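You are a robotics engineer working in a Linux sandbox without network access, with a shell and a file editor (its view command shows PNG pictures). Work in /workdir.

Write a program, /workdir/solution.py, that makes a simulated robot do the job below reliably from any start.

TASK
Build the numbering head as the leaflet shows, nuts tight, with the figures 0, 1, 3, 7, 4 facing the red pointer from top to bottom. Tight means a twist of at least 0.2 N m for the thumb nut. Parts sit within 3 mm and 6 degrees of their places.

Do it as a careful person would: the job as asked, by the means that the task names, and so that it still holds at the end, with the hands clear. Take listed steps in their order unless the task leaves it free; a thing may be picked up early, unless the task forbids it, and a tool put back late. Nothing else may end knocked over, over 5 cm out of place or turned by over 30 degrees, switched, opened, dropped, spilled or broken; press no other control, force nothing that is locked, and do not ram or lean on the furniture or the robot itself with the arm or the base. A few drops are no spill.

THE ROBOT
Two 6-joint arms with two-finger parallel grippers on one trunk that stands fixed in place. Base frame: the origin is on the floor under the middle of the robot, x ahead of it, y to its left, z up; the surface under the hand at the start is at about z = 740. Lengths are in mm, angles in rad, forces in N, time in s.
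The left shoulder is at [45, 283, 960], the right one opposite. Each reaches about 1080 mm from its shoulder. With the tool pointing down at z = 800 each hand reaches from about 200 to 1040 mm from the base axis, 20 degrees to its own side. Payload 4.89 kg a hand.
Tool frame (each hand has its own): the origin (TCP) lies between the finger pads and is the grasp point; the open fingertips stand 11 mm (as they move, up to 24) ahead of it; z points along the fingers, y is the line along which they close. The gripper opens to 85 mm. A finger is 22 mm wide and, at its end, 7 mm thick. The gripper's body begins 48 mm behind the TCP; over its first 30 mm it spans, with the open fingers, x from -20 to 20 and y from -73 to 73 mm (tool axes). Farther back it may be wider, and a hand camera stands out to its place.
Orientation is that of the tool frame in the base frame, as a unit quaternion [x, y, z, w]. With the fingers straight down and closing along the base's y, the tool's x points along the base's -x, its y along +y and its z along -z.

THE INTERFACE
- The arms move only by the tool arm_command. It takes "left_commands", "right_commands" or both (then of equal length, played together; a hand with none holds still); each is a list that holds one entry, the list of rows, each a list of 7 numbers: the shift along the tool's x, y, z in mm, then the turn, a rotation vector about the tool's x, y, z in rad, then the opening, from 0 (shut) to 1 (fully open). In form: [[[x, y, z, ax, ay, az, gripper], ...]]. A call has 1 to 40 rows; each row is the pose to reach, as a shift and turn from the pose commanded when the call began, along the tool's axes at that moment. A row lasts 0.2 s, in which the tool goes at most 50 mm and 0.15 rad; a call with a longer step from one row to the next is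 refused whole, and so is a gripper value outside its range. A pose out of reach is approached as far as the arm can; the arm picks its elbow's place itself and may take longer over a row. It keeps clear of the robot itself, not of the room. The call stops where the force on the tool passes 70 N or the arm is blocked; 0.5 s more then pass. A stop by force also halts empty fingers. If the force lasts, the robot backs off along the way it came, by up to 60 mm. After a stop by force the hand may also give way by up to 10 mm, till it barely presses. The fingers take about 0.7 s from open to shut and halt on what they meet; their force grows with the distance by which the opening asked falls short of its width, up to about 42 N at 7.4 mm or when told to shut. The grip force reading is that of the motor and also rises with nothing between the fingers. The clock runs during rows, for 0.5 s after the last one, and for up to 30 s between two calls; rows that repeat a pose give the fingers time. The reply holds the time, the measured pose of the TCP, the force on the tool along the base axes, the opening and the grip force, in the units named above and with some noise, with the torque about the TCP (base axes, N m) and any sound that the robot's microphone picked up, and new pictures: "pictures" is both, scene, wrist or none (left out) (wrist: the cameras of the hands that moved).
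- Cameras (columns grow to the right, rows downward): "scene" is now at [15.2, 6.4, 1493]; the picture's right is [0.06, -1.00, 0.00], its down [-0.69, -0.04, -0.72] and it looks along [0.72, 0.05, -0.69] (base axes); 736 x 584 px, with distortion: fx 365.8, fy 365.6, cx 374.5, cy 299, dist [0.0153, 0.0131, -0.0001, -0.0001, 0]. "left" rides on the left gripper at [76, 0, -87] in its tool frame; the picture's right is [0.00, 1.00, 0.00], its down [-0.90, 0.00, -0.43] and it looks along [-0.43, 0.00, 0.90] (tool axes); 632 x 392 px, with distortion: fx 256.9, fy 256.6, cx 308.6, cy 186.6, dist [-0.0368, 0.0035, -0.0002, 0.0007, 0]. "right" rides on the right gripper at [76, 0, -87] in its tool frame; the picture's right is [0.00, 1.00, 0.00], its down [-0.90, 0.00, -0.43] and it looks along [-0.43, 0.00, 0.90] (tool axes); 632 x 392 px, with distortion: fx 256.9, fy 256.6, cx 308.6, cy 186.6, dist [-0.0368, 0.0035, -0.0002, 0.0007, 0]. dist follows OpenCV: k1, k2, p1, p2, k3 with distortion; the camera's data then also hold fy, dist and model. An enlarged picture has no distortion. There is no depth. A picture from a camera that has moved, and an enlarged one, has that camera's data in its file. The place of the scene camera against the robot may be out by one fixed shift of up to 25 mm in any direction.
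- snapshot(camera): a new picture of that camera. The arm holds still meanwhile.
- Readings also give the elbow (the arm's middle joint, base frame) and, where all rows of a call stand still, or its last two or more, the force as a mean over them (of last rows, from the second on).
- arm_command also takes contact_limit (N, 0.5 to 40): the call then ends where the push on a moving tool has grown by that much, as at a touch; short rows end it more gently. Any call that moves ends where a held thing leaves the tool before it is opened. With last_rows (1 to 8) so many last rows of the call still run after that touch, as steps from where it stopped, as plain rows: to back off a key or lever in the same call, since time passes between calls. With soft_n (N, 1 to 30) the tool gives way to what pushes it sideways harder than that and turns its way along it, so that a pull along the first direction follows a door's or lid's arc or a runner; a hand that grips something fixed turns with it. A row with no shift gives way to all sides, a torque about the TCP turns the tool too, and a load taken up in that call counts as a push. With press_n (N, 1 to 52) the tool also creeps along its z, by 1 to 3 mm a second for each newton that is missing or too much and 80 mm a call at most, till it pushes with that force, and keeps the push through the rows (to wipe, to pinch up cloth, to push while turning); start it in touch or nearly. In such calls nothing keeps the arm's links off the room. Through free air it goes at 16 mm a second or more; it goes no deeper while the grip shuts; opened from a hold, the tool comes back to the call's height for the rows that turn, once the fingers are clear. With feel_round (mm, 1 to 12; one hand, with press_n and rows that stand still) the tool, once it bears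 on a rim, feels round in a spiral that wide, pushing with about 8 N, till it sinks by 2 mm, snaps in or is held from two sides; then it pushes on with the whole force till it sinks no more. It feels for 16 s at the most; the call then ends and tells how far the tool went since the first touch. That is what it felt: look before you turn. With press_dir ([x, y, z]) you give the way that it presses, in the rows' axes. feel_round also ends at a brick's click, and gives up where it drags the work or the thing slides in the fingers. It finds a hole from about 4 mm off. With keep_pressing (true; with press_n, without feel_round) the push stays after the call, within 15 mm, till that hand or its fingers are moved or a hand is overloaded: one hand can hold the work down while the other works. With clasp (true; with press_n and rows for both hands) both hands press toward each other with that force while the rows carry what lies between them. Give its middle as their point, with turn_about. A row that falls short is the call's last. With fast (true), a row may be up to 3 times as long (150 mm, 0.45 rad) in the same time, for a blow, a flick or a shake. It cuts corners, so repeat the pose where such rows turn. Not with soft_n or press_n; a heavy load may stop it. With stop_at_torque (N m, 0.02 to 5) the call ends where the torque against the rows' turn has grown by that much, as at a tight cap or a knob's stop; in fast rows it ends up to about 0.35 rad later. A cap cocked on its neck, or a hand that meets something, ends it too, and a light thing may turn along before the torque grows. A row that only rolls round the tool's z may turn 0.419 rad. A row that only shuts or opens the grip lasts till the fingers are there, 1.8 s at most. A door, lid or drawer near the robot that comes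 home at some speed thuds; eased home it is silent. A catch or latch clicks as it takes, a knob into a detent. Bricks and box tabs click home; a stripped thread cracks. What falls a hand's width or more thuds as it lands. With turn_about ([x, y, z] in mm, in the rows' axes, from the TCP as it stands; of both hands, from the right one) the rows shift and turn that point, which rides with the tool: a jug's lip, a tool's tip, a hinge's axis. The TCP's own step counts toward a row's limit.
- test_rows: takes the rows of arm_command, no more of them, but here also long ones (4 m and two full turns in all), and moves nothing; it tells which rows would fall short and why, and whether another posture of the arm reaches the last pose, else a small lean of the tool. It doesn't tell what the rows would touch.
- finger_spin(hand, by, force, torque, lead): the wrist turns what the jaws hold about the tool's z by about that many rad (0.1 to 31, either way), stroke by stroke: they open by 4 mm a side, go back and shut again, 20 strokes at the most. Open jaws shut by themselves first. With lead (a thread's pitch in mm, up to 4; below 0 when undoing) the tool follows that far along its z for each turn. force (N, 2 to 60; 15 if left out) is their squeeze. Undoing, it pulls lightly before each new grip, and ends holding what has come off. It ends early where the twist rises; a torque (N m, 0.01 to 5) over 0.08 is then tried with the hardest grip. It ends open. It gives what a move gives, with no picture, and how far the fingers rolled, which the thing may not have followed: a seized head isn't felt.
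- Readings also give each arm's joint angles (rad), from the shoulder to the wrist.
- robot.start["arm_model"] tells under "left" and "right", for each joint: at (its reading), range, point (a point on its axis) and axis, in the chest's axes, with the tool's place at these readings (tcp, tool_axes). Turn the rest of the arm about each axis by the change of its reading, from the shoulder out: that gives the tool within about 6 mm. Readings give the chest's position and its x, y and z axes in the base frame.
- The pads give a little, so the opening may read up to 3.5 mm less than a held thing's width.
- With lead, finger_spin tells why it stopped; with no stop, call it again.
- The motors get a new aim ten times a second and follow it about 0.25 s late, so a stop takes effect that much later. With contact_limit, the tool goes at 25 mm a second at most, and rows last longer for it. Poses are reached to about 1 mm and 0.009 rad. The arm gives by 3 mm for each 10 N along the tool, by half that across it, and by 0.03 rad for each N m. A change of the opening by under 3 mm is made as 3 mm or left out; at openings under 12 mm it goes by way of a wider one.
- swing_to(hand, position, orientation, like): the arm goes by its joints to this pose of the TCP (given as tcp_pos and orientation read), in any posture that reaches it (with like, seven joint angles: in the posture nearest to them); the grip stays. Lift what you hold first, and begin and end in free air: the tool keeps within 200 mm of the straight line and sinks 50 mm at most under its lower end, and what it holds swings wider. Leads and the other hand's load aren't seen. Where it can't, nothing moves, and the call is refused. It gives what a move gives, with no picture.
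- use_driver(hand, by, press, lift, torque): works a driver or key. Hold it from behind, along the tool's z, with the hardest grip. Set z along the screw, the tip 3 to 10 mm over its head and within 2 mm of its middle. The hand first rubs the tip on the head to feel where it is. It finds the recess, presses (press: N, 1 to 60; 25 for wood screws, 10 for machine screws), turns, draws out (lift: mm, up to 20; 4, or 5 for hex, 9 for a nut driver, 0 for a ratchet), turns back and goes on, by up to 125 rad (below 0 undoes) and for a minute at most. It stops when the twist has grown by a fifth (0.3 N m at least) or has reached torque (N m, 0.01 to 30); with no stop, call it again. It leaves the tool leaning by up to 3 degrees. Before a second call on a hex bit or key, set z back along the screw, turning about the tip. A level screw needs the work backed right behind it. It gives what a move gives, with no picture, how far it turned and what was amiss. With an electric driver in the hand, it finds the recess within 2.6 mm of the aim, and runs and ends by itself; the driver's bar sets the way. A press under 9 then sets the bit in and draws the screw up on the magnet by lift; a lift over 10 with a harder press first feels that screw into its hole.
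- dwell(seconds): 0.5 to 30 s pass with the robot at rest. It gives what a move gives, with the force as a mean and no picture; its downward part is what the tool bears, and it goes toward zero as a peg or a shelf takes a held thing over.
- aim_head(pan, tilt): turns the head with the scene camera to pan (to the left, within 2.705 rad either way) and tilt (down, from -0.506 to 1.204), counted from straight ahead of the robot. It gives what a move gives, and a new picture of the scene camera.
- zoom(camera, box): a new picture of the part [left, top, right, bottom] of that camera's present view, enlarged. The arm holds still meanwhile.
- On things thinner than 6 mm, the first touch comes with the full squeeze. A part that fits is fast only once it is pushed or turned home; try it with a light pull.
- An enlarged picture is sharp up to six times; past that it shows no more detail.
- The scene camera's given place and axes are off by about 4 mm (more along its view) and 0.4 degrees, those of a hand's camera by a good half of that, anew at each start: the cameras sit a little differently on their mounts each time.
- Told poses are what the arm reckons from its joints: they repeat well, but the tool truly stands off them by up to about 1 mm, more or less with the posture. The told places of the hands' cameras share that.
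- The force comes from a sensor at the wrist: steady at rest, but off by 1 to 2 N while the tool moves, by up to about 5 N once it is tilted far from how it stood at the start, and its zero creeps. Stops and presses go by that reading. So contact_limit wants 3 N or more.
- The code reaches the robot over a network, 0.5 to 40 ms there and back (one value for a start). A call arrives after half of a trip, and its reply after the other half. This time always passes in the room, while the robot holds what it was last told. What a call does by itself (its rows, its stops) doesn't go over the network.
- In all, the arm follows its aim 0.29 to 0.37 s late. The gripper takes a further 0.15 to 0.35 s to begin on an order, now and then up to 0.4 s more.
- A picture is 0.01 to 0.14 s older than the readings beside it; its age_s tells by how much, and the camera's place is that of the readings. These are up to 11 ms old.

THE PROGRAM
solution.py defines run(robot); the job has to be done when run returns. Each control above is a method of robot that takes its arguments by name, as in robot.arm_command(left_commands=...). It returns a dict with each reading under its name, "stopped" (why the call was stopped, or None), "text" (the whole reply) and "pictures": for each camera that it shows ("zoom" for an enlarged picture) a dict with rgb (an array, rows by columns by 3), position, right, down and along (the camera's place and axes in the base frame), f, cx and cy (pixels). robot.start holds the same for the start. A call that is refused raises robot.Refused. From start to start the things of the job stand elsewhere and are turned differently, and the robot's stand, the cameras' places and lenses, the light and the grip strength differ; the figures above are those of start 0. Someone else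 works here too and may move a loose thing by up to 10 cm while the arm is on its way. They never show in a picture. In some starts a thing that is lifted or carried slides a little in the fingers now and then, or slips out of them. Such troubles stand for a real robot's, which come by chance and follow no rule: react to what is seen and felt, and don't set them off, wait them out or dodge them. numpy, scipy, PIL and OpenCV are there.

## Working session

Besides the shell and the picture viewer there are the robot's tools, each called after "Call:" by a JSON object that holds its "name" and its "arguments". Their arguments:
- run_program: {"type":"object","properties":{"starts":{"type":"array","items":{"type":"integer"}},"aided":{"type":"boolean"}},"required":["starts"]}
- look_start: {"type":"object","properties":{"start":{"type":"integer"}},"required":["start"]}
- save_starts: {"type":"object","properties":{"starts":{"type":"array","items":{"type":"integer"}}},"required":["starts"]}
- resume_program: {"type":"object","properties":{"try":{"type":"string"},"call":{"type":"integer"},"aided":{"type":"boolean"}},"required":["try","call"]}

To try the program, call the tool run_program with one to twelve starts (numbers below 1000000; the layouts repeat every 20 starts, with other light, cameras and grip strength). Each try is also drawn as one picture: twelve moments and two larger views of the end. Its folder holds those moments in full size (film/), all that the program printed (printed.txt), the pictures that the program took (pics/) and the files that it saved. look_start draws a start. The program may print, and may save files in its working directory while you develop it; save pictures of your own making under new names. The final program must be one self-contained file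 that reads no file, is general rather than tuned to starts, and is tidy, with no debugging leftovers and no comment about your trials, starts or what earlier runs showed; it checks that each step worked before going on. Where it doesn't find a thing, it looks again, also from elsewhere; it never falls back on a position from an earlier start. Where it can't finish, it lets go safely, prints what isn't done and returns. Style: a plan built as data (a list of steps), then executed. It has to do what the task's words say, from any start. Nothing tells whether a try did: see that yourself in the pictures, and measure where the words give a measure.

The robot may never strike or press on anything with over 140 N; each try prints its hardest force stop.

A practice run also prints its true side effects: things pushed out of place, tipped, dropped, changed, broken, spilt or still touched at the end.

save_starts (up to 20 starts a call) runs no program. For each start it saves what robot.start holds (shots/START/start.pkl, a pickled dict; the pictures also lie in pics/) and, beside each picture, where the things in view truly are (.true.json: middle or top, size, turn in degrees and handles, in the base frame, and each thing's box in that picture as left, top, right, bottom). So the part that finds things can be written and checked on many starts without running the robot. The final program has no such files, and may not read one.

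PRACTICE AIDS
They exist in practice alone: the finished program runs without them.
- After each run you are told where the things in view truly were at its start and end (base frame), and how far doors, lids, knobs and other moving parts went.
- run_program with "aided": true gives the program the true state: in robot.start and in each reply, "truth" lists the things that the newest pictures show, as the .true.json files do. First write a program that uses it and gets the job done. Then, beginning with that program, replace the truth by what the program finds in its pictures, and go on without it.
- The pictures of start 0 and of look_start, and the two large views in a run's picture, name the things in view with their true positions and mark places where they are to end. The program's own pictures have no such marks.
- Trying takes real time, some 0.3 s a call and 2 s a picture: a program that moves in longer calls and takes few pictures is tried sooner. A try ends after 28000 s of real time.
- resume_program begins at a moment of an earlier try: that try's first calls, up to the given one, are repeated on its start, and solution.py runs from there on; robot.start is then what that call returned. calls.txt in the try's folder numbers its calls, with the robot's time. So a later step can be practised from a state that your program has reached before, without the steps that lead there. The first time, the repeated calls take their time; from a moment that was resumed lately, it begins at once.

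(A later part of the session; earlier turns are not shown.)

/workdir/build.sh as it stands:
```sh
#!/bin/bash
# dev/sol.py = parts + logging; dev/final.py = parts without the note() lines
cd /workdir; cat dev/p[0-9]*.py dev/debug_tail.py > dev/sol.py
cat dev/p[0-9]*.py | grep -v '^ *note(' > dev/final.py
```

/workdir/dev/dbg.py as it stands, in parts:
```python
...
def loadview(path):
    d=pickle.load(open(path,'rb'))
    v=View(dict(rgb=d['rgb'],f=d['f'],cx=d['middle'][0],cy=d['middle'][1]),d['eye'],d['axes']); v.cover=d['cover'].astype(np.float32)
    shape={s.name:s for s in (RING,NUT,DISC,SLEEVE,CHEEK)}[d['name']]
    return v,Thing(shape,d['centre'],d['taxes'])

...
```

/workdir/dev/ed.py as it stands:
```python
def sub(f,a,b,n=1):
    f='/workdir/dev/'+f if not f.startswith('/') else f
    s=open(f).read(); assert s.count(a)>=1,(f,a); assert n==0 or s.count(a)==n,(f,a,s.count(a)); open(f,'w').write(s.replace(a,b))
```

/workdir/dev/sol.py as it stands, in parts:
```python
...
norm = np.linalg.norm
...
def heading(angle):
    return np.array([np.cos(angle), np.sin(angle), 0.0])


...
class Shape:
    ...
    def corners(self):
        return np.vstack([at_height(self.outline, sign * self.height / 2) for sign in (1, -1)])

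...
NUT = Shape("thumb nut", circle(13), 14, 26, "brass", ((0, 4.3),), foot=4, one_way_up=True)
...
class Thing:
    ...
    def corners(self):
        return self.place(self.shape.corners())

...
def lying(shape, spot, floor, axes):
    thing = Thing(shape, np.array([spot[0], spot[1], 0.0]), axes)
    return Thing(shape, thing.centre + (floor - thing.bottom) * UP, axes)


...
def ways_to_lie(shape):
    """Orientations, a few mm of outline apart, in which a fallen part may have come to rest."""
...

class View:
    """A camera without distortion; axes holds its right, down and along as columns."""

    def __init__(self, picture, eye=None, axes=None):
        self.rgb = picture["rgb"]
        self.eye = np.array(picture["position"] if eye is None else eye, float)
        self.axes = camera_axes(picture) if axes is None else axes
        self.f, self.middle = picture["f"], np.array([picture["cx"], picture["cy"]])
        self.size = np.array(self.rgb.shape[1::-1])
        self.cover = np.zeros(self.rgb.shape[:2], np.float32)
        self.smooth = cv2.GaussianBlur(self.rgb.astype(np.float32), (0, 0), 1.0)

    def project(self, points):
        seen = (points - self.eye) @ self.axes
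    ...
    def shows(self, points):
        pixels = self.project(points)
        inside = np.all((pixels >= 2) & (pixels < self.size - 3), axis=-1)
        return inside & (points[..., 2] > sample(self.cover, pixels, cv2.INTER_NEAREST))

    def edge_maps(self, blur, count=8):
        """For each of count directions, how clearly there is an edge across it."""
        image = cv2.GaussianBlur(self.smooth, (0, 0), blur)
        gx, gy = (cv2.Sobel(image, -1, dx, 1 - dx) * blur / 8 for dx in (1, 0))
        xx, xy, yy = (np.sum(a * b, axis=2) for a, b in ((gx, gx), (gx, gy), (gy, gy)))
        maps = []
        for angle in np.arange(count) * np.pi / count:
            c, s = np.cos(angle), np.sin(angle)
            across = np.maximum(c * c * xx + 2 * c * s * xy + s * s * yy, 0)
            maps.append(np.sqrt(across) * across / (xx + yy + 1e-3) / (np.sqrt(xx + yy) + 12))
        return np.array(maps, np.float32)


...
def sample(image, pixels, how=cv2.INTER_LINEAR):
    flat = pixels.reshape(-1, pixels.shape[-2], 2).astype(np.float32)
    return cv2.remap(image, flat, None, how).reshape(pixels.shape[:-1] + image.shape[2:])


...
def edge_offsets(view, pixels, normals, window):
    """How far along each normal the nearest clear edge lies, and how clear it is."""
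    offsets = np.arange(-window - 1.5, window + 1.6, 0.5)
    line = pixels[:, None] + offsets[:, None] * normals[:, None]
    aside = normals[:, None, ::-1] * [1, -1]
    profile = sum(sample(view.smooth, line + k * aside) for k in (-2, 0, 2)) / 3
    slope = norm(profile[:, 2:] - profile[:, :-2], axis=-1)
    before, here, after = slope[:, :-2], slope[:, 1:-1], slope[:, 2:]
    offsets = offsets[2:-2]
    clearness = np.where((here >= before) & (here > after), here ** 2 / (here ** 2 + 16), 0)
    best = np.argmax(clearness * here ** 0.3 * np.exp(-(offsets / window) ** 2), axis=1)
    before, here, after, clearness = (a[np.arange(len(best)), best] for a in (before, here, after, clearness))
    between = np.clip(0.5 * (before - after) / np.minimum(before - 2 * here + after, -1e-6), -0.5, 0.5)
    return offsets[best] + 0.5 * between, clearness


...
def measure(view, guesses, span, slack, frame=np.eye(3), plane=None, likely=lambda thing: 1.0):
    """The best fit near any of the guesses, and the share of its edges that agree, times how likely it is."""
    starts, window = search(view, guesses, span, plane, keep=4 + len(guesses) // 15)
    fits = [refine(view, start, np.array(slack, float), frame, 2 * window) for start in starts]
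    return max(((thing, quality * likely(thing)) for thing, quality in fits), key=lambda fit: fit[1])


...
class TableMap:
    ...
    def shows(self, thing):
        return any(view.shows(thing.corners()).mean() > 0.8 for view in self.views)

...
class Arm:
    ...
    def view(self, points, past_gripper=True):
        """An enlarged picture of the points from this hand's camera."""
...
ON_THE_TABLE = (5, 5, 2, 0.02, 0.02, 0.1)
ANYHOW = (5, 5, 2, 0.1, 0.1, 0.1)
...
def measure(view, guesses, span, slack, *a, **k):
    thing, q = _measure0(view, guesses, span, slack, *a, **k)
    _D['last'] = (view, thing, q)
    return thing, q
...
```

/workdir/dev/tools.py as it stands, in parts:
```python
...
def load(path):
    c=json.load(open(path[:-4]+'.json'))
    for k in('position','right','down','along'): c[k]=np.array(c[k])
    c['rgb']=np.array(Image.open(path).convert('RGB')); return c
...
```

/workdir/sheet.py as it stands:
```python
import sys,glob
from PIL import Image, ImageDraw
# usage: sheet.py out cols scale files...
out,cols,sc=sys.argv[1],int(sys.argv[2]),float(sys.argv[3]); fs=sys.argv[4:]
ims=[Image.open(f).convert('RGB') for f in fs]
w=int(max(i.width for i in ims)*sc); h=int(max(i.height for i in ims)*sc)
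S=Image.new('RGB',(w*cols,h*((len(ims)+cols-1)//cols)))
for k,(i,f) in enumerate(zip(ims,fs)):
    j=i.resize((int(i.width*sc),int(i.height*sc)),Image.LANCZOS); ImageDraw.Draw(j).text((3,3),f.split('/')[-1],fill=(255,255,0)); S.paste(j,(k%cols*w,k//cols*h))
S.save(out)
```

```bash
cd /workdir && cat dev/p9_job.py; cat dev/debug_tail.py; cat dev/dbg.py
```

```text
# ---------------------------------------------------------------- the work

THREAD_PITCH = 1.25
NUT_TORQUE = 0.3
NUT_RUN = 6.6
SPIN_Z = TIP_Z + 42
PLACE_TOLERANCE, TURN_TOLERANCE = 2.8, np.radians(3)


class Job:
    def __init__(self, robot):
        self.bench = Bench(robot)
        self.tried = []

    # The steps of the plan.

    def look_round(self):
        if not self.bench.lined_up:
            self.bench.find_fixtures()
            self.bench.line_up_cameras()
        self.bench.survey()

    def bring_base_near(self):
        """Draws the base in by a post, if no hand could stand upright over both of them."""
        bench = self.bench
        for _ in range(3):
            arm, beyond = max((self.nearest_arm(post) for post in bench.posts()), key=lambda entry: entry[1])
            if beyond < -4:
                return
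            shift = self.free_shift(bearing(arm.shoulder - bench.base.centre), beyond + 12)
            post = min(bench.posts(), key=lambda post: norm(post.centre - arm.shoulder))
            grasp = choose_grasp(bench, post, lambda arm, pose: 0.0)
            arm = grasp.arm
            arm.set_opening(grasp.opening)
            bench.fly(arm, shifted(grasp.pose, 75 * UP))
            before = bench.base
            bench.look_at_base(arm)
            pose = shifted(grasp.pose, bench.base.centre - before.centre)
            self.grip(arm, post, pose)
            arm.touch(shifted(pose, shift), force=35)
            arm.held = None
            arm.set_opening(grasp.opening)
            bench.base.centre = bench.base.centre + (arm.position - pose[:3]) * [1, 1, 0]
            self.withdraw(arm)
            bench.look_at_base(arm, span=15)
        raise Trouble("the base is out of reach")

    def mount(self, seat, again):
        """Brings a part to its seat, and sees that it is there."""
        part = self.inspect(seat) if again else None
        if part is None:
            arm = self.fetch(seat)
            self.thread(arm, seat)
            part = self.inspect(seat, arm)
        for _ in range(3):
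            if part is None:
                raise Trouble(f"the {seat.shape.name} isn't on its post")
            if self.is_seated(part, seat):
                self.bench.filled.append(seat)
                return
            part = self.inspect(seat, self.reseat(part, seat))
        raise Trouble(f"the {seat.shape.name} doesn't sit right")

    def tighten(self, seat):
        """Screws down the nut that rests on the seat's post, till it takes the torque."""
        bench, resting = self.bench, replace(seat, level=seat.level + NUT_RUN)
        if self.nearest_arm(seat.on(bench.base))[1] > 0:
            raise Trouble("the nut is out of reach")
        nut = self.inspect(seat, self.stand_over(seat))
        if nut is None:
            bench.filled = [other for other in bench.filled if other != resting]
            self.mount(resting, again=False)
            nut = resting.on(bench.base)
        arm, reach_down = self.stand_over(seat), fingertip(NUT.width)
        if arm.touch(upright_pose(arm, seat.on(bench.base).centre, nut.bottom + NUT.foot + 1.5 + reach_down)):
            raise Trouble("something is in the way of the fingers")
        tight = False
        for _ in range(6):
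            room = arm.position[2] - reach_down - PLATE_Z - seat.level - 1.5
            if tight or room < 0.3:
                break
            reply = bench.controls.call("finger_spin", hand=arm.side, lead=THREAD_PITCH, torque=NUT_TORQUE,
                                        by=min(16.0, 2 * np.pi * room / THREAD_PITCH))
            note("spin", arm.position, reply["text"])
            tight = "rose to the torque" in reply["text"]
            if reply["stopped"] and "strokes slip" not in reply["text"]:
                break
        self.withdraw(arm)
        nut = self.inspect(seat, arm)
        if not tight or nut is None or not self.is_seated(nut, seat):
            raise Trouble("the nut isn't tight on the cheek")
        bench.filled = [other for other in bench.filled if other != resting] + [seat]

    def clear_hands(self):
        for arm in self.bench.arms:
            if arm.held is not None:
                self.set_down(arm)
            if not arm.is_parked:
                arm.set_opening(max(arm.asked_opening, 40.0))
                self.bench.park(arm)

    # Taking, threading and putting down.

    def nearest_arm(self, thing):
        """The arm that can best stand upright over the thing, and by how much it falls short of that."""
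        return min(((arm, arm.shortfall(upright_pose(arm, thing.centre, SPIN_Z))) for arm in self.bench.arms),
                   key=lambda entry: entry[1])

    def stand_over(self, seat, aside=0.0, opening=NUT.width + 12):
        """Brings the nearer hand upright over the seat, turned aside by that much; returns its arm."""
        spot = seat.on(self.bench.base)
        arm, _ = self.nearest_arm(spot)
        arm.set_opening(opening)
        self.bench.fly(arm, upright_pose(arm, spot.centre, SPIN_Z) + [0, 0, 0, aside, 0])
        return arm

    def free_shift(self, direction, length):
        """A shift of the base by that length in about that direction that keeps it off the other things."""
        bench = self.bench
        others = np.vstack([thing.place(thing.shape.skin) for thing in bench.loose + bench.holders()[1:]])
        half = BASE.outline.max(axis=0)

        def gap(shift):
            return norm(np.maximum(abs(bench.base.local(others - shift))[:, :2] - half, 0), axis=1).min()

        shifts = [length / np.cos(aside) * heading(direction + aside) for aside in (0, 0.35, -0.35, 0.7, -0.7)]
        return max(shifts, key=lambda shift: min(gap(shift), WIDE_GAP))

    def next_part(self, shape):
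        """The part to take next; while one of its kind is missing, that one is searched for first."""
        bench = self.bench
        find_fallen = partial(bench.find_fallen, shape)
        for look_again in (bench.survey, find_fallen, bench.sweep, find_fallen):
            if sum(thing.shape is shape for thing in bench.loose) < bench.to_mount(shape):
                look_again()
        parts = [thing for thing in bench.loose if thing.shape is shape]
        if not parts:
            raise Trouble(f"no {shape.name} is found")
        self.tried.append(min(parts, key=lambda thing: (sum(thing.distance(other) < 12 for other in self.tried),
                                                        thing.distance(bench.base) > 90, thing.centre[0])))
        return self.tried[-1]

    def fetch(self, seat):
        """Takes up a part so that it can go to the seat, putting it down and taking it anew if need be."""
        part = self.next_part(seat.shape)
        for _ in range(5):
            grasp = self.take(part, seat)
            if grasp.direct:
                return grasp.arm
            part = self.set_down(grasp.arm)
        raise Trouble(f"no way to bring the {seat.shape.name} to its post")

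    def take(self, part, seat):
        bench = self.bench

        def price_after(arm, pose):
            held = in_tool(part, pose)
            quarters = resting_tilt(held)[1]
            if quarters or (part.shape is DISC and part.lean > 1):
                return DETOUR * (1 + 2 * quarters)
            return min(DETOUR, choose_threading(bench, arm, held, seat, pose[3], round_base)[0])

        for looks in range(7):
            round_base = bench.obstacles(bench.base.centre, leave_out=part)
            grasp = choose_grasp(bench, part, price_after)
            arm, way = grasp.arm, grasp.pose - grasp.arm.pose
            note("grasp", arm.side, grasp.pose, grasp.opening, grasp.direct)
            arm.set_opening(grasp.opening)
            if looks >= 2 and norm(way[:2]) < 2.5 and norm(way[3:]) < 0.1:
                self.grip(arm, part, grasp.pose)
                bench.loose.remove(part)
                arm.rise(27)
                return grasp
            clear = part.top + 8 - underside(grasp.pose, grasp.opening)
            bench.fly(arm, shifted(grasp.pose, (clear if looks else clear + 50) * UP))
            part = bench.look_at(arm, part, 6 if looks else 20)
            if part is None or part.shape is not seat.shape:
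                raise Trouble(f"the {seat.shape.name} isn't where it was")
        raise Trouble(f"the {part.shape.name} doesn't keep still")

    def grip(self, arm, part, pose):
        if arm.touch(pose):
            arm.rise(30)
            raise Trouble(f"something is in the way at the {part.shape.name}")
        opening = arm.asked_opening
        arm.set_opening(0.0)
        note("grip", arm.position - pose[:3], arm.opening, arm.reading("ft_force"))
        if not -4 < arm.opening - part.shape.width < 2.5:
            arm.set_opening(opening)
            arm.rise(30)
            raise Trouble(f"the {part.shape.name} isn't between the pads")
        arm.held = arm.to_tool(part)
        arm.held.centre[1] = 0.0

    def release(self, arm):
        width, arm.held = arm.held.shape.width, None
        arm.set_opening(width + 12)
        self.withdraw(arm)

    def withdraw(self, arm):
        arm.rise(max(10.0, TIP_Z + 15 - underside(arm.pose, arm.opening, arm.held)))

    def threading_pose(self, arm, seat):
        bench = self.bench
        _, pose = choose_threading(bench, arm, arm.held, seat, arm.pose[3], bench.obstacles(bench.base.centre))
        if pose is None:
            raise Trouble(f"the {seat.shape.name} can't go to its post as it is held")
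        return pose

    def thread(self, arm, seat):
        """Lowers the held part over its post and lets it go as far down as the hand can get."""
        bench, over_tip = self.bench, TIP_Z - PLATE_Z - seat.level
        for _ in range(3):
            pose = self.threading_pose(arm, seat)
            bench.fly(arm, shifted(pose, (over_tip + 25) * UP + 30 * heading(pose[3])))
            bench.look_at_base(arm)
            bench.look_in_hand(arm)
            pose = self.threading_pose(arm, seat)
            bench.fly(arm, shifted(pose, (over_tip + 20) * UP))
            arm.go(shifted(pose, (over_tip + 6) * UP))
            note("over", arm.position - pose[:3])
            if self.lower(arm, pose, seat):
                return self.release(arm)
            self.withdraw(arm)
        raise Trouble(f"the {seat.shape.name} doesn't go over its post")

    def lower(self, arm, pose, seat):
        """Lowers the part towards the pose, feeling its way where it is held up; tells whether it got through."""
        seat_z = PLATE_Z + seat.level
        goal = lowest_free(arm, pose, seat.shape.width, self.bench.obstacles(pose[:3]), max(0.0, ENGAGED_Z - seat_z))
        through = max(seat_z, ENGAGED_Z) + 3
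        for _ in range(2):
            arm.touch(np.array([*arm.position[:2], goal[2] - 3 * (seat.shape is NUT), *goal[3:]]))
            level = seat_z + arm.position[2] - pose[2]
            note("lowered", level, arm.position - pose[:3], arm.reading("ft_force"))
            if level < through:
                return True
            arm.play(np.zeros((1, 6)), press_n=8, feel_round=3 if level > TIP_Z - 4 else 2,
                     press_dir=[float(value) for value in -UP @ arm.axes])
            note("felt", arm.position - pose[:3], arm.controls.readings["stopped"])
            if seat_z + arm.position[2] - pose[2] < through:
                if arm.position[2] < goal[2] - 1:
                    arm.go(shifted(arm.pose, (goal[2] - arm.position[2]) * UP))
                return True
        return False

    def set_down(self, arm):
        """Puts the held part on a free place of the table; returns it."""
        bench, held = self.bench, arm.held
        pose = choose_rest(bench, arm)
        note("rest", pose)
        bench.fly(arm, shifted(pose, 20 * UP))
        arm.touch(shifted(pose, -0.5 * UP))
        put = arm.from_tool(held)
        bench.loose.append(levelled(lying(held.shape, put.centre, TABLE_Z, put.axes)))
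        arm.held = None
        arm.set_opening(held.shape.width + 12)
        arm.rise(bench.loose[-1].top + 15 - underside(arm.pose, arm.opening))
        return bench.loose[-1]

    # Checking and correcting.

    def inspect(self, seat, arm=None):
        """The part that is on the seat's post, at or over the seat, or None; looks from up to four sides."""
        bench, empty = self.bench, 0
        for aside in ([None] if arm else []) + [1.0, -1.0, 2.2]:
            if aside is not None:
                arm = self.stand_over(seat, aside, opening=70.0)
            if bench.sees_base(arm, seats=[seat]):
                part = bench.look_at_seat(arm, seat)
                empty += aside is not None
                if part or empty == 2:
                    return part
        raise Trouble("the base isn't where it was")

    def is_seated(self, part, seat):
        target = seat.on(self.bench.base)
        turned = abs(wrap(part.yaw - target.yaw)) if seat.shape is DISC else 0.0
        return abs(part.centre[2] - target.centre[2]) < PLACE_TOLERANCE and turned < TURN_TOLERANCE

    def reseat(self, part, seat):
        """Takes a part that is on its post once more, turns it right and lowers it; returns the arm."""
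        bench, target = self.bench, seat.on(self.bench.base)
        rise = part.centre[2] - target.centre[2]
        part = standing(part.shape, target.centre, target.bottom + rise, part.yaw)

        def price_after(arm, pose):
            held = in_tool(part, pose)
            return choose_put(arm, held, put_poses(arm, held, target, pose[3]), pose[3], bench.obstacles(target.centre),
                              lambda put: [shifted(put, max(rise, 0) * UP)])[0]

        grasp = choose_grasp(bench, part, price_after)
        if not grasp.direct:
            raise Trouble(f"the {seat.shape.name} can't be turned where it is")
        arm = grasp.arm
        arm.set_opening(grasp.opening)
        bench.fly(arm, shifted(grasp.pose, (TIP_Z + 15 - underside(grasp.pose, grasp.opening)) * UP))
        bench.look_at_base(arm)
        moved = seat.on(bench.base).centre - target.centre
        self.grip(arm, Thing(part.shape, part.centre + moved, part.axes), shifted(grasp.pose, moved))
        start = arm.pose
        pose = put_poses(arm, arm.held, seat.on(bench.base), start[3])[0]
        arm.follow([shifted(step, part.centre + moved + UP - step[:3] - tool_axes(step) @ arm.held.centre)
                    for step in line(start, np.array([*start[:3], *pose[3:]]))])
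        if rise > PLACE_TOLERANCE:
            self.lower(arm, pose, seat)
        self.release(arm)
        return arm


# ---------------------------------------------------------------- the plan

FIGURES_FROM_THE_TOP = (0, 1, 3, 7, 4)
ATTEMPTS = 7


@dataclass
class Step:
    words: str
    action: str
    seat: Seat = None


def make_plan():
    """The leaflet's steps, in its order."""
    plan = [Step("find the base and the parts", "look_round"), Step("bring the base within reach", "bring_base_near")]
    level = 0.0
    for figure in reversed(FIGURES_FROM_THE_TOP):
        plan.append(Step(f"put on the ring under figure {figure}", "mount", Seat(RING, ("front",), level)))
        level += RING.height
        plan.append(Step(f"put on the disc with figure {figure}", "mount", Seat(DISC, ("front",), level, figure)))
        level += DISC.height
    plan.append(Step("put on the sleeve", "mount", Seat(SLEEVE, ("rear",), 0.0)))
    plan.append(Step("put on the top cheek", "mount", Seat(CHEEK, ("front", "rear"), level)))
    level += CHEEK.height
    for post in ("rear", "front"):
        plan.append(Step(f"put on the {post} nut", "mount", Seat(NUT, (post,), level + NUT_RUN)))
        plan.append(Step(f"tighten the {post} nut", "tighten", Seat(NUT, (post,), level)))
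    return plan + [Step("take the hands away", "clear_hands")]


def carry_out(job, step):
    """Tries a step till it has worked, with a fresh look at the table after each mishap."""
    for attempt in range(ATTEMPTS):
        try:
            if attempt:
                job.clear_hands()
                job.look_round()
            if step.action == "mount":
                job.mount(step.seat, again=attempt > 0)
            else:
                getattr(job, step.action)(*[step.seat] * bool(step.seat))
            return True
        except Trouble as trouble:
            print(f"{step.words}: {trouble}")
            note("TROUBLE", trouble)
    return False


def run(robot):
    job, plan = Job(robot), make_plan()
    for done, step in enumerate(plan):
        note("STEP", step.words)
        if not carry_out(job, step):
            carry_out(job, plan[-1])
            print("Not done:", "; ".join(left.words for left in plan[done:-1]))
            return
    print("The numbering head is built and both nuts are tight.")


# ---- development logging
np.set_printoptions(precision=2, suppress=True, linewidth=250)
_D = dict(calls=0, robot=None, t=0, n=0)
_call0, _measure0 = Controls.call, measure
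def _call(self, control, **a):
    _D['calls'] += 1
    r = _call0(self, control, **a)
    _D['t'] = r.get('t', _D['t'])
    if r.get('stopped'): note('stopped', control, r['stopped'][:70])
    snd = [l for l in r['text'].split('\n') if 'sound' in l or 'microphone' in l]
    if snd: note('SOUND', snd)
    return r
Controls.call = _call
def measure(view, guesses, span, slack, *a, **k):
    thing, q = _measure0(view, guesses, span, slack, *a, **k)
    _D['last'] = (view, thing, q)
    return thing, q
def _fmt(x):
    if isinstance(x, Thing):
        return '%s%s y%.1f a%s' % (x.shape.name.split()[-1], x.centre.round(2), np.degrees(x.yaw), np.degrees(x.axes[:2, 2]).round(1))
    if isinstance(x, float): return '%.2f' % x
    if isinstance(x, str) and '\n' in x:
        return str([l for l in x.split('\n') if not l.startswith(('left_', 'right_', 'chest', 'head', 't:')) and 'joints allow' not in l])
    return str(x)
def note(*a):
    if isinstance(a[-1], View):
        _D['last'] = (a[-1], a[1], a[2]); a = a[:-1]
        if a[2] < 0.65 or not a[1].is_flat or a[1].lean > 1:
            import pickle
            v = _D['last'][0]
            pickle.dump(dict(rgb=v.rgb, eye=v.eye, axes=v.axes, f=v.f, middle=v.middle, cover=v.cover.astype(np.float16), name=a[1].shape.name, centre=a[1].centre, taxes=a[1].axes), open('view_%03d.pkl' % _D['calls'], 'wb'))
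    if a[0] == 'STEP':
        import resource, time
        a = a + ('| %dMB %ds' % (resource.getrusage(resource.RUSAGE_SELF).ru_maxrss / 1024, time.process_time()),) if 'away' in a[1] else a
    with open('log.txt', 'a') as f: f.write('%d t%.0f ' % (_D['calls'], _D['t']) + ' '.join(map(_fmt, a)) + '\n')
    if a[0] in ('base', 'calibration', 'part', 'held', 'seat') and 'last' in _D:
        view, thing, q = _D['last']
        im = view.rgb.copy(); im[view.cover > 0] = (im[view.cover > 0] * 0.7 + np.array([0, 0, 70])).astype(np.uint8)
        pts, px, _ = seen_edges(view, thing)
        for p in px[view.shows(pts)]: cv2.circle(im, (int(round(p[0] * 16)), int(round(p[1] * 16))), 12, (255, 0, 255), -1, cv2.LINE_AA, 4)
        cv2.putText(im, '%d %s %.2f' % (_D['calls'], a[0], q), (3, 380), 0, 0.7, (255, 255, 0), 2)
        cv2.imwrite('fit_%03d_%s.jpg' % (_D['calls'], a[0]), im[..., ::-1])
import sys; sys.path.insert(0,'/workdir/dev')
from tools import *
import sol
from sol import *
def overlay(view,things,scale=1,text=''):
    im=view.rgb.copy(); im[view.cover>0]=(im[view.cover>0]*0.7+np.array([0,0,70])).astype(np.uint8)
    im=cv2.resize(im,None,fx=scale,fy=scale,interpolation=cv2.INTER_CUBIC)
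    for t in things:
        _,px,_=seen_edges(view,t)
        for p in px: cv2.circle(im,tuple(np.round(((p+.5)*scale-.5)*16).astype(int).clip(-1e6,1e6).astype(int)),12,(255,0,255),-1,cv2.LINE_AA,4)
    cv2.putText(im,text,(3,14),0,0.5,(255,255,0),1)
    return im
def sheet(ims,cols,out='/tmp/a.png',sc=1):
    h=max(i.shape[0] for i in ims); w=max(i.shape[1] for i in ims)
    S=np.zeros((h*((len(ims)+cols-1)//cols),w*cols,3),np.uint8)
    for k,i in enumerate(ims): S[k//cols*h:k//cols*h+i.shape[0],k%cols*w:k%cols*w+i.shape[1]]=i
    if sc!=1: S=cv2.resize(S,None,fx=sc,fy=sc,interpolation=cv2.INTER_AREA)
    Image.fromarray(S).save(out)
def desc(t): return '%s c=%s yaw=%.2f axis=%s'%(t.shape.name,t.centre.round(2),np.degrees(t.yaw),np.degrees(t.axes[:2,2]).round(2))

def loadview(path):
    d=pickle.load(open(path,'rb'))
    v=View(dict(rgb=d['rgb'],f=d['f'],cx=d['middle'][0],cy=d['middle'][1]),d['eye'],d['axes']); v.cover=d['cover'].astype(np.float32)
    shape={s.name:s for s in (RING,NUT,DISC,SLEEVE,CHEEK)}[d['name']]
    return v,Thing(shape,d['centre'],d['taxes'])

import glob, re
def zooms(run):
    """call number -> picture path"""
    calls=[int(l.split()[0].strip('.:')) for l in open(run+'/calls.txt') if ' zoom' in l[:40] or 'zoom(' in l[:40]]
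    return dict(zip(calls,sorted(glob.glob(run+'/pics/*_zoom.png'))))
def logged(run,kind):
    """(call, name, centre, yaw, lean vec, quality) of logged fits"""
    for l in open(run+'/log.txt'):
        w=l.split()
        if len(w)>3 and w[2]==kind:
            m=re.search(r' (\w+)\[([^\]]*)\] y(-?[\d.]+) a\[([^\]]*)\] ([\d.]+)',l)
            yield int(w[0]),m[1],np.array(m[2].split(),float),np.radians(float(m[3])),np.radians(np.array(m[4].split(),float)),float(m[5])

class FakeRobot:
    Refused=Exception
    def __init__(s,n): s.start=pickle.load(open('/workdir/shots/%d/start.pkl'%n,'rb'))
NAMES=dict(disc=DISC,ring=RING,nut=NUT,sleeve=SLEEVE,cheek=CHEEK,base=BASE,board=BOARD)
def bench_from(run,layout,which=0,ends=(700,-700)):
    l=[l for l in open(run+'/log.txt') if ' survey ' in l][which]
    b=Bench(FakeRobot(layout))
    for name,c,y in re.findall(r'(\w+)\[([^\]]*)\] y(-?[\d.]+)',l):
        c=np.array(c.split(),float); ax=turn(np.radians(float(y))*UP)
        if name=='leaflet': b.leaflet=Thing(LEAFLET,c,ax@turn([0, LEAFLET_LEAN - np.pi / 2, 0]))
        elif name=='base': b.base=Thing(BASE,c,ax)
        elif name=='board': b.board=Thing(BOARD,c,ax)
        else:
            b.loose.append(Thing(NAMES[name],c,ax))
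            if name=='sleeve': b.stand=standing(STAND,c)
    b.table=(GRID[...,1]<ends[0])&(GRID[...,1]>ends[1])&(GRID[...,0]>630)&(GRID[...,0]<1190)
    for a,e in zip(b.arms,ends): a.bound=abs(e)-WALL_GAP
    return b
sol.note=lambda *a:None
```

```bash
cd /workdir && ls runs/ | tail -30; ls runs/018_start29/*.pkl; grep -n "TROUBLE\|STEP" runs/018_start29/log.txt | tail -40; cat dev/tools.py
```

```text
013_start0
014_start21
014_start22
014_start24
014_start26
015_start24
016_start25
016_start27
016_start28
016_start34
016_start35
016_start38
016_start44
016_start63
017_start45
017_start48
017_start54
017_start58
017_start64
017_start83
018_start29
018_start30
018_start31
018_start32
018_start33
018_start36
018_start37
018_start39
018_start40
018_start78
runs/018_start29/view_030.pkl
runs/018_start29/view_100.pkl
runs/018_start29/view_140.pkl
runs/018_start29/view_178.pkl
runs/018_start29/view_180.pkl
runs/018_start29/view_306.pkl
runs/018_start29/view_308.pkl
runs/018_start29/view_363.pkl
runs/018_start29/view_365.pkl
runs/018_start29/view_382.pkl
runs/018_start29/view_384.pkl
runs/018_start29/view_400.pkl
runs/018_start29/view_402.pkl
runs/018_start29/view_418.pkl
runs/018_start29/view_420.pkl
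runs/018_start29/view_436.pkl
runs/018_start29/view_438.pkl
runs/018_start29/view_454.pkl
runs/018_start29/view_456.pkl
runs/018_start29/view_472.pkl
runs/018_start29/view_474.pkl
1:0 t0 STEP find the base and the parts
14:25 t48 STEP bring the base within reach
15:25 t48 STEP put on the ring under figure 4
29:44 t78 STEP put on the disc with figure 4
40:57 t111 TROUBLE the figure disc can't go to its post as it is held
65:94 t177 STEP put on the ring under figure 7
80:114 t211 STEP put on the disc with figure 7
96:134 t250 STEP put on the ring under figure 3
111:154 t284 STEP put on the disc with figure 3
127:174 t322 STEP put on the ring under figure 1
140:193 t355 STEP put on the disc with figure 1
156:212 t387 STEP put on the ring under figure 0
169:232 t420 STEP put on the disc with figure 0
185:251 t450 STEP put on the sleeve
194:263 t472 TROUBLE the distance sleeve isn't seen in the fingers
219:302 t536 STEP put on the top cheek
235:322 t579 STEP put on the rear nut
254:347 t620 STEP tighten the rear nut
264:359 t794 STEP put on the front nut
271:365 t810 TROUBLE the thumb nut isn't where it was
286:384 t846 TROUBLE the thumb nut isn't where it was
301:402 t880 TROUBLE the thumb nut isn't where it was
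316:420 t915 TROUBLE the thumb nut isn't where it was
331:438 t950 TROUBLE the thumb nut isn't where it was
346:456 t985 TROUBLE the thumb nut isn't where it was
361:474 t1020 TROUBLE the thumb nut isn't where it was
import numpy as np, cv2, pickle, json
from PIL import Image, ImageDraw
from scipy.spatial.transform import Rotation as Ro
np.set_printoptions(precision=2,suppress=True,linewidth=200)
def load(path):
    c=json.load(open(path[:-4]+'.json'))
    for k in('position','right','down','along'): c[k]=np.array(c[k])
    c['rgb']=np.array(Image.open(path).convert('RGB')); return c
def proj(c,P):
    d=np.asarray(P,float)-c['position']; z=d@c['along']; x=d@c['right']/z; y=d@c['down']/z
    if c.get('dist') is not None:
        k1,k2,p1,p2,k3=c['dist']; r2=x*x+y*y; g=1+r2*(k1+r2*(k2+r2*k3))
        x,y=x*g+2*p1*x*y+p2*(r2+2*x*x), y*g+p1*(r2+2*y*y)+2*p2*x*y
    return np.stack([c['cx']+c['f']*x,c['cy']+c.get('fy',c['f'])*y],-1)
def rect(c,ctr,half,res,yaw=0.):
    g=np.arange(-half,half+res/2,res); X,Y=np.meshgrid(g,-g)
    P=np.stack([ctr[0]+X*np.cos(yaw)-Y*np.sin(yaw),ctr[1]+X*np.sin(yaw)+Y*np.cos(yaw),0*X+ctr[2]],-1)
    uv=proj(c,P).astype(np.float32)
    return cv2.remap(c['rgb'],uv[...,0],uv[...,1],cv2.INTER_CUBIC)
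def grid(im,half,res,step):
    im=im.copy(); n=im.shape[0]
    for k in range(-int(half//step),int(half//step)+1):
        i=int(round((k*step+half)/res))
        if i<n:
            col=np.array((255,0,0) if k==0 else (0,255,255))
            im[i,::4]=col; im[::4,i]=col
    return im
```

```bash
cd /workdir && sed -n '/put on the sleeve/,/put on the top cheek/p' runs/018_start29/log.txt | cut -c1-260
```

```text
251 t450 STEP put on the sleeve
251 t450 grasp right [855.4  -34.44 828.95   0.03   0.  ] 36 True
255 t461 part sleeve[856.87 -32.67 793.94] y2.8 a[0. 0.] 0.79
255 t461 grasp right [856.87 -32.67 827.89   0.05   0.  ] 36 True
257 t463 part sleeve[856.75 -32.93 794.33] y4.0 a[0. 0.] 0.71
257 t463 grasp right [856.75 -32.93 828.28   0.07   0.  ] 36 True
259 t467 grip [-0.35  0.33 -0.38] 17.80 [0.2, -0.6, 0.7]
262 t472 base base[698.19  76.64 749.01] y4.5 a[ 0.1 -0.1] 0.71
263 t472 held sleeve[-3.16 -0.23 37.28] y179.9 a[-1.6  0.4] 0.33 sleeve[-0.12  0.   33.57] y179.9 a[-0.4  0.2]
263 t472 TROUBLE the distance sleeve isn't seen in the fingers
263 t472 rest [689.67 227.98 818.6    0.07   0.01]
265 t476 stopped arm_command stopped in row 1 (right hand): the force on the tool changed by as muc
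274 t488 base base[696.4   77.04 749.53] y4.4 a[ 0.2 -0.6] 0.66
274 t488 survey base[696.4   77.04 749.53] y4.4 a[ 0.2 -0.6] leaflet[1026.81  134.    872.16] y0.0 a[-50.8   0. ] board[ 885.88 -135.36  744.  ] y1.6 a[0. 0.] nut[ 669.06 -270.63  747.  ] y0.4 a[0. 0.] nut[ 778.91 -320.46  747.  ] y0.3 a[0. 0.] sleeve[694.7 22
277 t496 base base[698.15  74.9  749.09] y4.5 a[0.  0.2] 0.88
278 t496 seat sleeve[657.76  71.52 804.93] y4.7 a[-0.1 -0.2] 0.17 sleeve[658.31  72.15 803.  ] y4.5 a[0. 0.]
279 t496 seat sleeve[658.45  71.92 827.16] y4.3 a[-0.2 -0.1] 0.34 sleeve[658.31  72.15 803.  ] y4.5 a[0. 0.]
281 t500 base base[699.09  74.87 748.17] y5.1 a[-0.3 -0.1] 0.76
282 t500 seat sleeve[658.52  71.35 802.99] y5.2 a[0.1 0.6] 0.13 sleeve[658.64  71.1  803.  ] y5.1 a[0. 0.]
283 t500 seat sleeve[660.05  72.46 813.17] y4.8 a[-2.   0.5] 0.24 sleeve[658.64  71.1  803.  ] y5.1 a[0. 0.]
283 t500 grasp left [694.7  227.7  818.95  -1.32   0.  ] 36 True
286 t505 part sleeve[694.68 224.04 784.19] y-0.4 a[0. 0.] 0.92
286 t505 grasp left [694.68 224.04 818.14  -1.32   0.  ] 36 True
288 t507 part sleeve[694.71 223.78 784.32] y-0.4 a[0. 0.] 0.92
288 t507 grasp left [694.71 223.78 818.27  -1.32   0.  ] 36 True
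290 t511 grip [0.29 0.32 0.03] 17.80 [0.3, -1.2, -0.1]
293 t516 base base[698.14  75.74 748.9 ] y4.5 a[-0.  -0.2] 0.79
294 t516 held sleeve[ 0.61 -0.05 42.67] y105.3 a[1.9 0.1] 0.47 sleeve[-0.22  0.   33.98] y105.3 a[-0.   0.2]
296 t519 over [ -0.22  -0.53 117.08]
297 t520 stopped arm_command stopped in row 1 (left hand): the force on the tool changed by as much
297 t520 lowered 863.68 [ -0.12  -0.53 105.68] [-0.1, -0.9, -0.7]
298 t533 felt [-0.22  0.17 26.68] None
301 t536 base base[699.13  74.78 748.47] y4.6 a[-0.4 -0.1] 0.75
302 t536 seat sleeve[658.31  72.41 803.3 ] y4.0 a[ 0.1 -0.4] 0.63 sleeve[658.48  71.28 803.  ] y4.6 a[0. 0.]
302 t536 STEP put on the top cheek
```

```bash
cd /workdir && python3 sheet.py /tmp/a.png 3 1 runs/018_start29/fit_263_held.jpg runs/018_start29/fit_294_held.jpg runs/018_start29/fit_365_part.jpg runs/018_start29/fit_363_part.jpg runs/018_start29/fit_262_base.jpg runs/018_start29/fit_293_base.jpg; sed -n '264,285p' runs/018_start29/calls.txt | cut -c1-200
```

```text
264 475.5 s arm_command
265 476.5 s arm_command
266 478.0 s arm_command
267 479.0 s arm_command
268 480.5 s arm_command
269 486.1 s arm_command
270 487.6 s arm_command
271 487.6 s zoom
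272 487.6 s zoom
273 487.7 s zoom
274 488.5 s zoom
275 491.8 s arm_command
276 495.8 s arm_command
277 495.9 s zoom
278 496.0 s zoom
279 496.1 s zoom
280 500.5 s arm_command
281 500.6 s zoom
282 500.7 s zoom
283 500.8 s zoom
284 502.7 s arm_command
285 505.3 s arm_command
```

View /tmp/a.png

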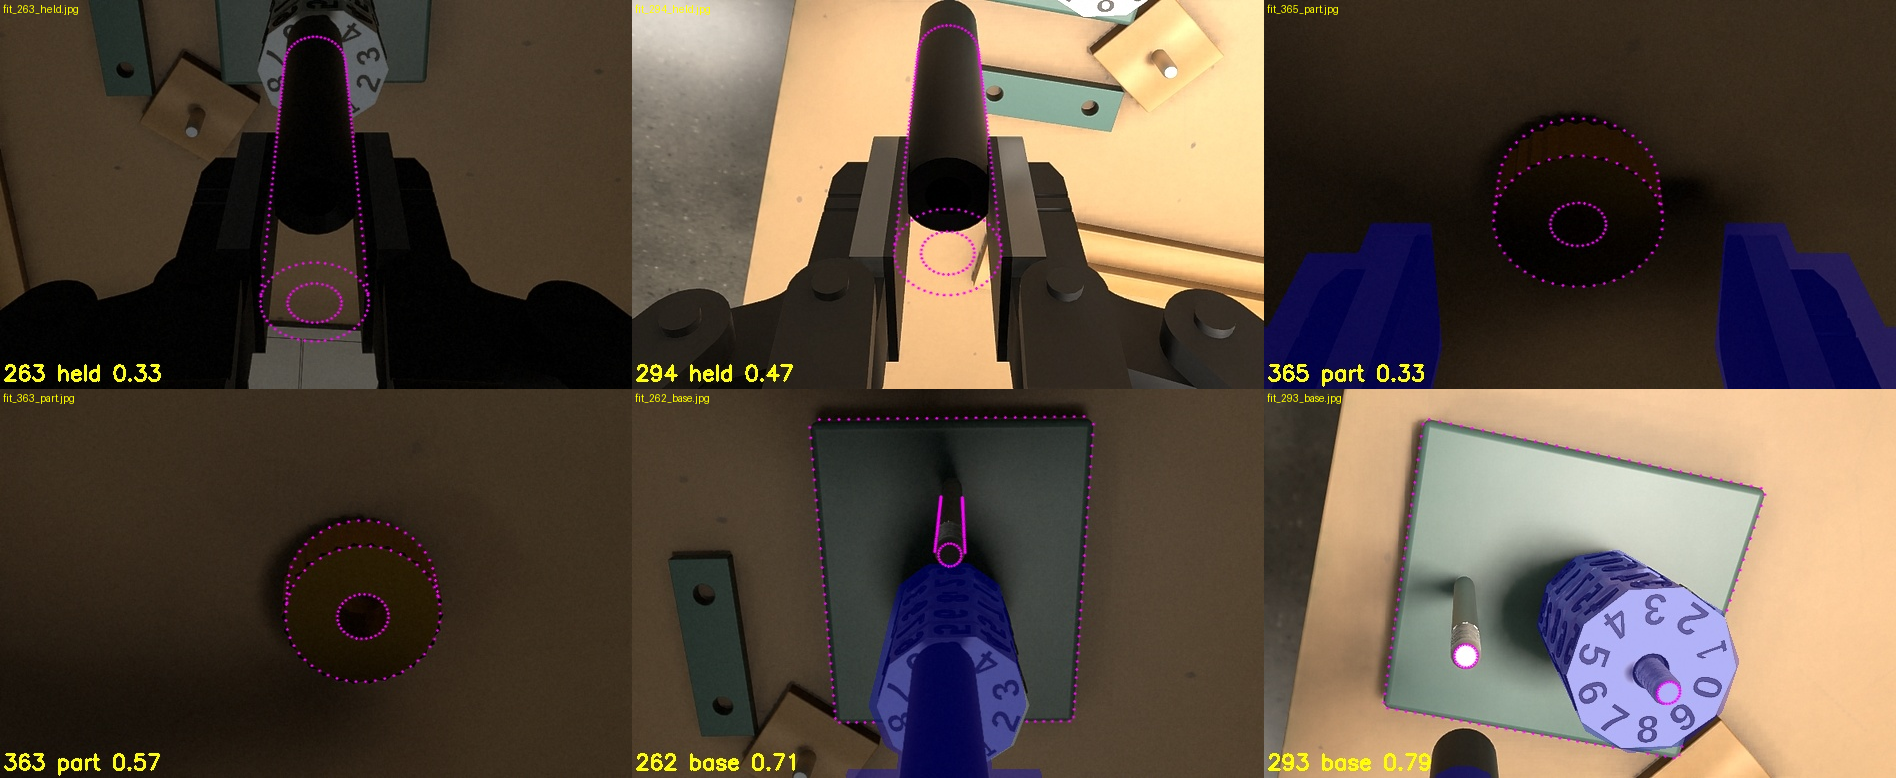

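```bash
cd /workdir && cat > dev/t_noise.py <<'E'
from dbg import *
import glob
for run in sorted(glob.glob('/workdir/runs/01[678]_*')):
    out=[]
    for cam,ks in (('all',None),):
        ps=sorted(glob.glob(run+'/pics/*_zoom.png'))
        if len(ps)<30: continue
        for p in ps[4:10:3]+ps[20:60:8]:
            c=load(p); v=View(c)
            px=np.random.rand(400,2)*(v.size-20)+10; a=np.random.rand(400)*6.28; n=np.c_[np.cos(a),np.sin(a)]
            aside=n[:,::-1]*[1,-1]
            pr=lambda o: sum(sample(v.smooth,(px+o*n+k*aside)[None]) for k in(-2,0,2))[0]/3
            s=norm(pr(.5)-pr(-.5),axis=-1)
            out.append('%3d/%.2f'%(np.median(v.rgb),np.percentile(s,35)))
        print(run[-11:],' '.join(out))
E
cd dev && python3 t_noise.py
```

```text
016_start25  94/0.37 100/0.37  93/0.31 105/0.39
016_start27 114/0.51 119/0.42 139/0.32 125/0.47 110/0.46 108/0.34 119/0.50
016_start28 125/0.75 118/0.69 100/0.53 113/0.70 126/0.62
016_start34 124/0.44 134/0.44 125/0.45 118/0.40  99/0.52 102/0.42 120/0.47
016_start35 139/0.40 123/0.36 137/0.35 113/0.36 111/0.40 128/0.35 124/0.33
016_start38 124/0.45 105/0.36 115/0.24 115/0.53
016_start44 114/0.44 134/0.38 128/0.30 115/0.48 122/0.42
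016_start63 135/0.51 147/0.38 124/0.48 118/0.41
017_start45 111/0.64 122/0.28 107/0.53 108/0.59 102/0.70  88/0.59 130/0.63
017_start48 109/0.39 136/0.44 108/0.29 133/0.55 124/0.54  91/0.35 119/0.35
017_start54 118/0.47 112/0.51 126/0.35  95/0.51 104/0.49  98/0.34 112/0.54
017_start58 122/0.44 119/0.53 114/0.33 133/0.57 132/0.58 110/0.46 129/0.55
017_start64 106/0.33 113/0.49 114/0.45  95/0.32  92/0.50  83/0.44  99/0.38
017_start83 138/0.43 117/0.26 117/0.40 125/0.35 130/0.36 126/0.33 104/0.29
018_start29 180/0.42  44/0.35  49/0.36 127/0.47 102/0.35  41/0.34 141/0.42
018_start30 113/0.45 102/0.33  98/0.29  88/0.31  95/0.37  88/0.31  91/0.30
018_start31 127/0.46 123/0.43 116/0.29 114/0.37 113/0.25 106/0.36 115/0.39
018_start32 104/0.43 128/0.35 103/0.37 122/0.40  83/0.45  85/0.47 120/0.39
018_start33 157/0.53 143/0.47 136/0.46 137/0.52 139/0.57 131/0.49 128/0.52
018_start36 132/0.36 117/0.46 126/0.35 120/0.39 143/0.45 108/0.34 114/0.38
018_start37 137/0.57  99/0.62 102/0.61  91/0.60 153/0.43 101/0.60  86/0.54
018_start39 155/0.60 131/0.38 119/0.51 154/0.59 149/0.37 151/0.51 118/0.41
018_start40 112/0.43 101/0.31 123/0.34 106/0.44 103/0.34  90/0.25 115/0.41
018_start78 110/0.60 118/0.43 116/0.25  99/0.59 144/0.42 124/0.28 104/0.58
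```

```bash
cd /workdir && cp dev/sol.py dev/old/sol_018.py && cat > /tmp/e.py <<'E'
import sys; sys.path.insert(0,'/workdir/dev')
from ed import sub
f='/workdir/dev/p4_vision.py'
sub(f,"""        self.smooth = cv2.GaussianBlur(self.rgb.astype(np.float32), (0, 0), 1.0)
""","""        self.smooth = cv2.GaussianBlur(self.rgb.astype(np.float32), (0, 0), 1.0)
        self.gain = np.clip(USUAL_BRIGHTNESS / cv2.blur(self.smooth.mean(axis=2) + 5, (41, 41)), 1, MOST_GAIN)
""")
sub(f,"""class View:
    \"\"\"A camera without distortion; axes holds its right, down and along as columns.\"\"\"
""","""USUAL_BRIGHTNESS, MOST_GAIN = 85.0, 3.0


class View:
    \"\"\"A camera without distortion; axes holds its right, down and along as columns, gain lifts edges in dim places.\"\"\"
""")
sub(f,"cv2.Sobel(image, -1, dx, 1 - dx) * blur / 8 for","cv2.Sobel(image, -1, dx, 1 - dx) * (self.gain[..., None] * blur / 8) for")
sub(f,"slope = norm(profile[:, 2:] - profile[:, :-2], axis=-1)\n","slope = norm(profile[:, 2:] - profile[:, :-2], axis=-1) * sample(view.gain, pixels[:, None])\n")
E
python3 /tmp/e.py && ./build.sh && cat > dev/t_gain.py <<'E'
from dbg import *
import glob
from multiprocessing import Pool
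cv2.setNumThreads(1)
def one(path):
    out=[]
    for mg in (1.0,3.0):
        sol.MOST_GAIN=mg
        v,t=loadview(path)
        f,q=measure(v,[t],6,ON_THE_TABLE if t.is_flat else ANYHOW)
        # empty: a guess put beside it, or the same with another shape
        best=0
        for k in range(4):
            g=Thing(NUT,t.centre+(t.shape.width/2+24)*heading(k*np.pi/2))
            if v.shows(g.corners()).mean()<0.7: continue
            gs=[lying(NUT,g.centre,t.bottom,a) for a in ways_to_lie(NUT)]
            best=max(best,measure(v,gs,6,ANYHOW)[1])
        out.append((q,norm(f.centre-t.centre),best))
    return path,t.shape.name,np.median(v.rgb),out
paths=sorted(glob.glob('/workdir/runs/01[5678]_*/view_*.pkl'))
print(len(paths))
with Pool(8) as p:
    for path,name,m,o in p.imap(one,paths):
        print(path[14:],name[-5:],int(m),' | '.join('q%.2f d%.1f neg%.2f'%x for x in o))
E
cd dev && time python3 t_gain.py
```

```text
36
016_start34/view_267.pkl  ring 67 q0.44 d2.4 neg0.25 | q0.43 d2.3 neg0.25
016_start35/view_049.pkl  disc 92 q0.11 d5.3 neg0.14 | q0.11 d5.3 neg0.11
016_start35/view_348.pkl b nut 88 q0.61 d0.2 neg0.29 | q0.62 d1.7 neg0.29
017_start45/view_280.pkl b nut 93 q0.67 d1.1 neg0.08 | q0.69 d1.1 neg0.08
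017_start45/view_282.pkl b nut 80 q0.62 d0.2 neg0.07 | q0.68 d0.0 neg0.07
017_start48/view_082.pkl  disc 116 q0.25 d0.4 neg0.05 | q0.24 d0.4 neg0.05
017_start58/view_089.pkl  disc 124 q0.19 d6.8 neg0.08 | q0.19 d6.9 neg0.08
017_start83/view_315.pkl b nut 90 q0.65 d0.1 neg0.10 | q0.67 d0.1 neg0.10
018_start29/view_030.pkl  ring 20 q0.62 d0.0 neg0.29 | q0.86 d0.1 neg0.36
018_start29/view_100.pkl  ring 23 q0.62 d0.0 neg0.00 | q0.84 d0.0 neg0.00
018_start29/view_140.pkl  ring 21 q0.57 d0.0 neg0.33 | q0.82 d0.1 neg0.40
018_start29/view_178.pkl  ring 33 q0.64 d0.0 neg0.19 | q0.85 d0.0 neg0.32
018_start29/view_180.pkl  ring 23 q0.63 d0.0 neg0.30 | q0.86 d0.0 neg0.38
018_start29/view_306.pkl cheek 33 q0.57 d0.4 neg0.33 | q0.76 d0.5 neg0.37
018_start29/view_308.pkl cheek 21 q0.56 d0.0 neg0.59 | q0.76 d0.1 neg0.35
018_start29/view_363.pkl b nut 34 q0.57 d0.1 neg0.05 | q0.73 d0.5 neg0.23
018_start29/view_365.pkl b nut 24 q0.34 d0.5 neg0.03 | q0.55 d0.3 neg0.17
018_start29/view_382.pkl b nut 33 q0.56 d0.3 neg0.05 | q0.72 d0.5 neg0.14
018_start29/view_384.pkl b nut 28 q0.34 d1.8 neg0.04 | q0.53 d1.2 neg0.17
018_start29/view_400.pkl b nut 32 q0.55 d0.4 neg0.05 | q0.71 d0.5 neg0.14
018_start29/view_402.pkl b nut 27 q0.33 d2.3 neg0.04 | q0.51 d0.1 neg0.19
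018_start29/view_418.pkl b nut 35 q0.59 d0.2 neg0.05 | q0.72 d0.3 neg0.13
018_start29/view_420.pkl b nut 24 q0.33 d2.2 neg0.03 | q0.51 d0.5 neg0.18
018_start29/view_436.pkl b nut 37 q0.59 d0.8 neg0.05 | q0.73 d0.9 neg0.19
018_start29/view_438.pkl b nut 28 q0.34 d0.1 neg0.04 | q0.53 d0.2 neg0.17
018_start29/view_454.pkl b nut 32 q0.55 d0.2 neg0.06 | q0.71 d0.3 neg0.14
018_start29/view_456.pkl b nut 29 q0.37 d1.8 neg0.03 | q0.57 d1.7 neg0.16
018_start29/view_472.pkl b nut 34 q0.55 d0.4 neg0.05 | q0.72 d0.7 neg0.13
018_start29/view_474.pkl b nut 26 q0.31 d0.4 neg0.03 | q0.51 d0.3 neg0.16
018_start31/view_086.pkl  disc 84 q0.13 d1.0 neg0.00 | q0.12 d4.7 neg0.00
018_start32/view_222.pkl leeve 66 q0.65 d0.0 neg0.36 | q0.78 d0.0 neg0.43
018_start32/view_293.pkl b nut 75 q0.64 d0.1 neg0.31 | q0.66 d0.1 neg0.31
018_start33/view_324.pkl b nut 109 q0.64 d0.0 neg0.25 | q0.65 d0.1 neg0.26
018_start40/view_257.pkl  ring 86 q0.08 d0.1 neg0.00 | q0.08 d0.1 neg0.00
018_start40/view_276.pkl b nut 76 q0.55 d0.3 neg0.33 | q0.64 d0.4 neg0.33
018_start78/view_247.pkl cheek 63 q0.14 d0.9 neg0.43 | q0.20 d1.5 neg0.37
real	1m40.742s
user	3m12.302s
sys	0m2.226s
```

Call:
{"name": "save_starts", "arguments": {"starts": [2000,2001,2002,2003,2004,2005,2006,2007,2008,2009,2010,2011,2012,2013,2014,2015,2016,2017,2018,2019]}}

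```text
shots/2000: start.pkl, pics/000_scene.true.json, pics/000_right.true.json, pics/000_left.true.json
shots/2001: start.pkl, pics/000_scene.true.json, pics/000_right.true.json, pics/000_left.true.json
shots/2002: start.pkl, pics/000_scene.true.json, pics/000_right.true.json, pics/000_left.true.json
shots/2003: start.pkl, pics/000_scene.true.json, pics/000_right.true.json, pics/000_left.true.json
shots/2004: start.pkl, pics/000_scene.true.json, pics/000_right.true.json, pics/000_left.true.json
shots/2005: start.pkl, pics/000_scene.true.json, pics/000_right.true.json, pics/000_left.true.json
shots/2006: start.pkl, pics/000_scene.true.json, pics/000_right.true.json, pics/000_left.true.json
shots/2007: start.pkl, pics/000_scene.true.json, pics/000_right.true.json, pics/000_left.true.json
shots/2008: start.pkl, pics/000_scene.true.json, pics/000_right.true.json, pics/000_left.true.json
shots/2009: start.pkl, pics/000_scene.true.json, pics/000_right.true.json, pics/000_left.true.json
shots/2010: start.pkl, pics/000_scene.true.json, pics/000_right.true.json, pics/000_left.true.json
shots/2011: start.pkl, pics/000_scene.true.json, pics/000_right.true.json, pics/000_left.true.json
shots/2012: start.pkl, pics/000_scene.true.json, pics/000_right.true.json, pics/000_left.true.json
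shots/2013: start.pkl, pics/000_scene.true.json, pics/000_right.true.json, pics/000_left.true.json
shots/2014: start.pkl, pics/000_scene.true.json, pics/000_right.true.json, pics/000_left.true.json
shots/2015: start.pkl, pics/000_scene.true.json, pics/000_right.true.json, pics/000_left.true.json
shots/2016: start.pkl, pics/000_scene.true.json, pics/000_right.true.json, pics/000_left.true.json
shots/2017: start.pkl, pics/000_scene.true.json, pics/000_right.true.json, pics/000_left.true.json
shots/2018: start.pkl, pics/000_scene.true.json, pics/000_right.true.json, pics/000_left.true.json
shots/2019: start.pkl, pics/000_scene.true.json, pics/000_right.true.json, pics/000_left.true.json
```

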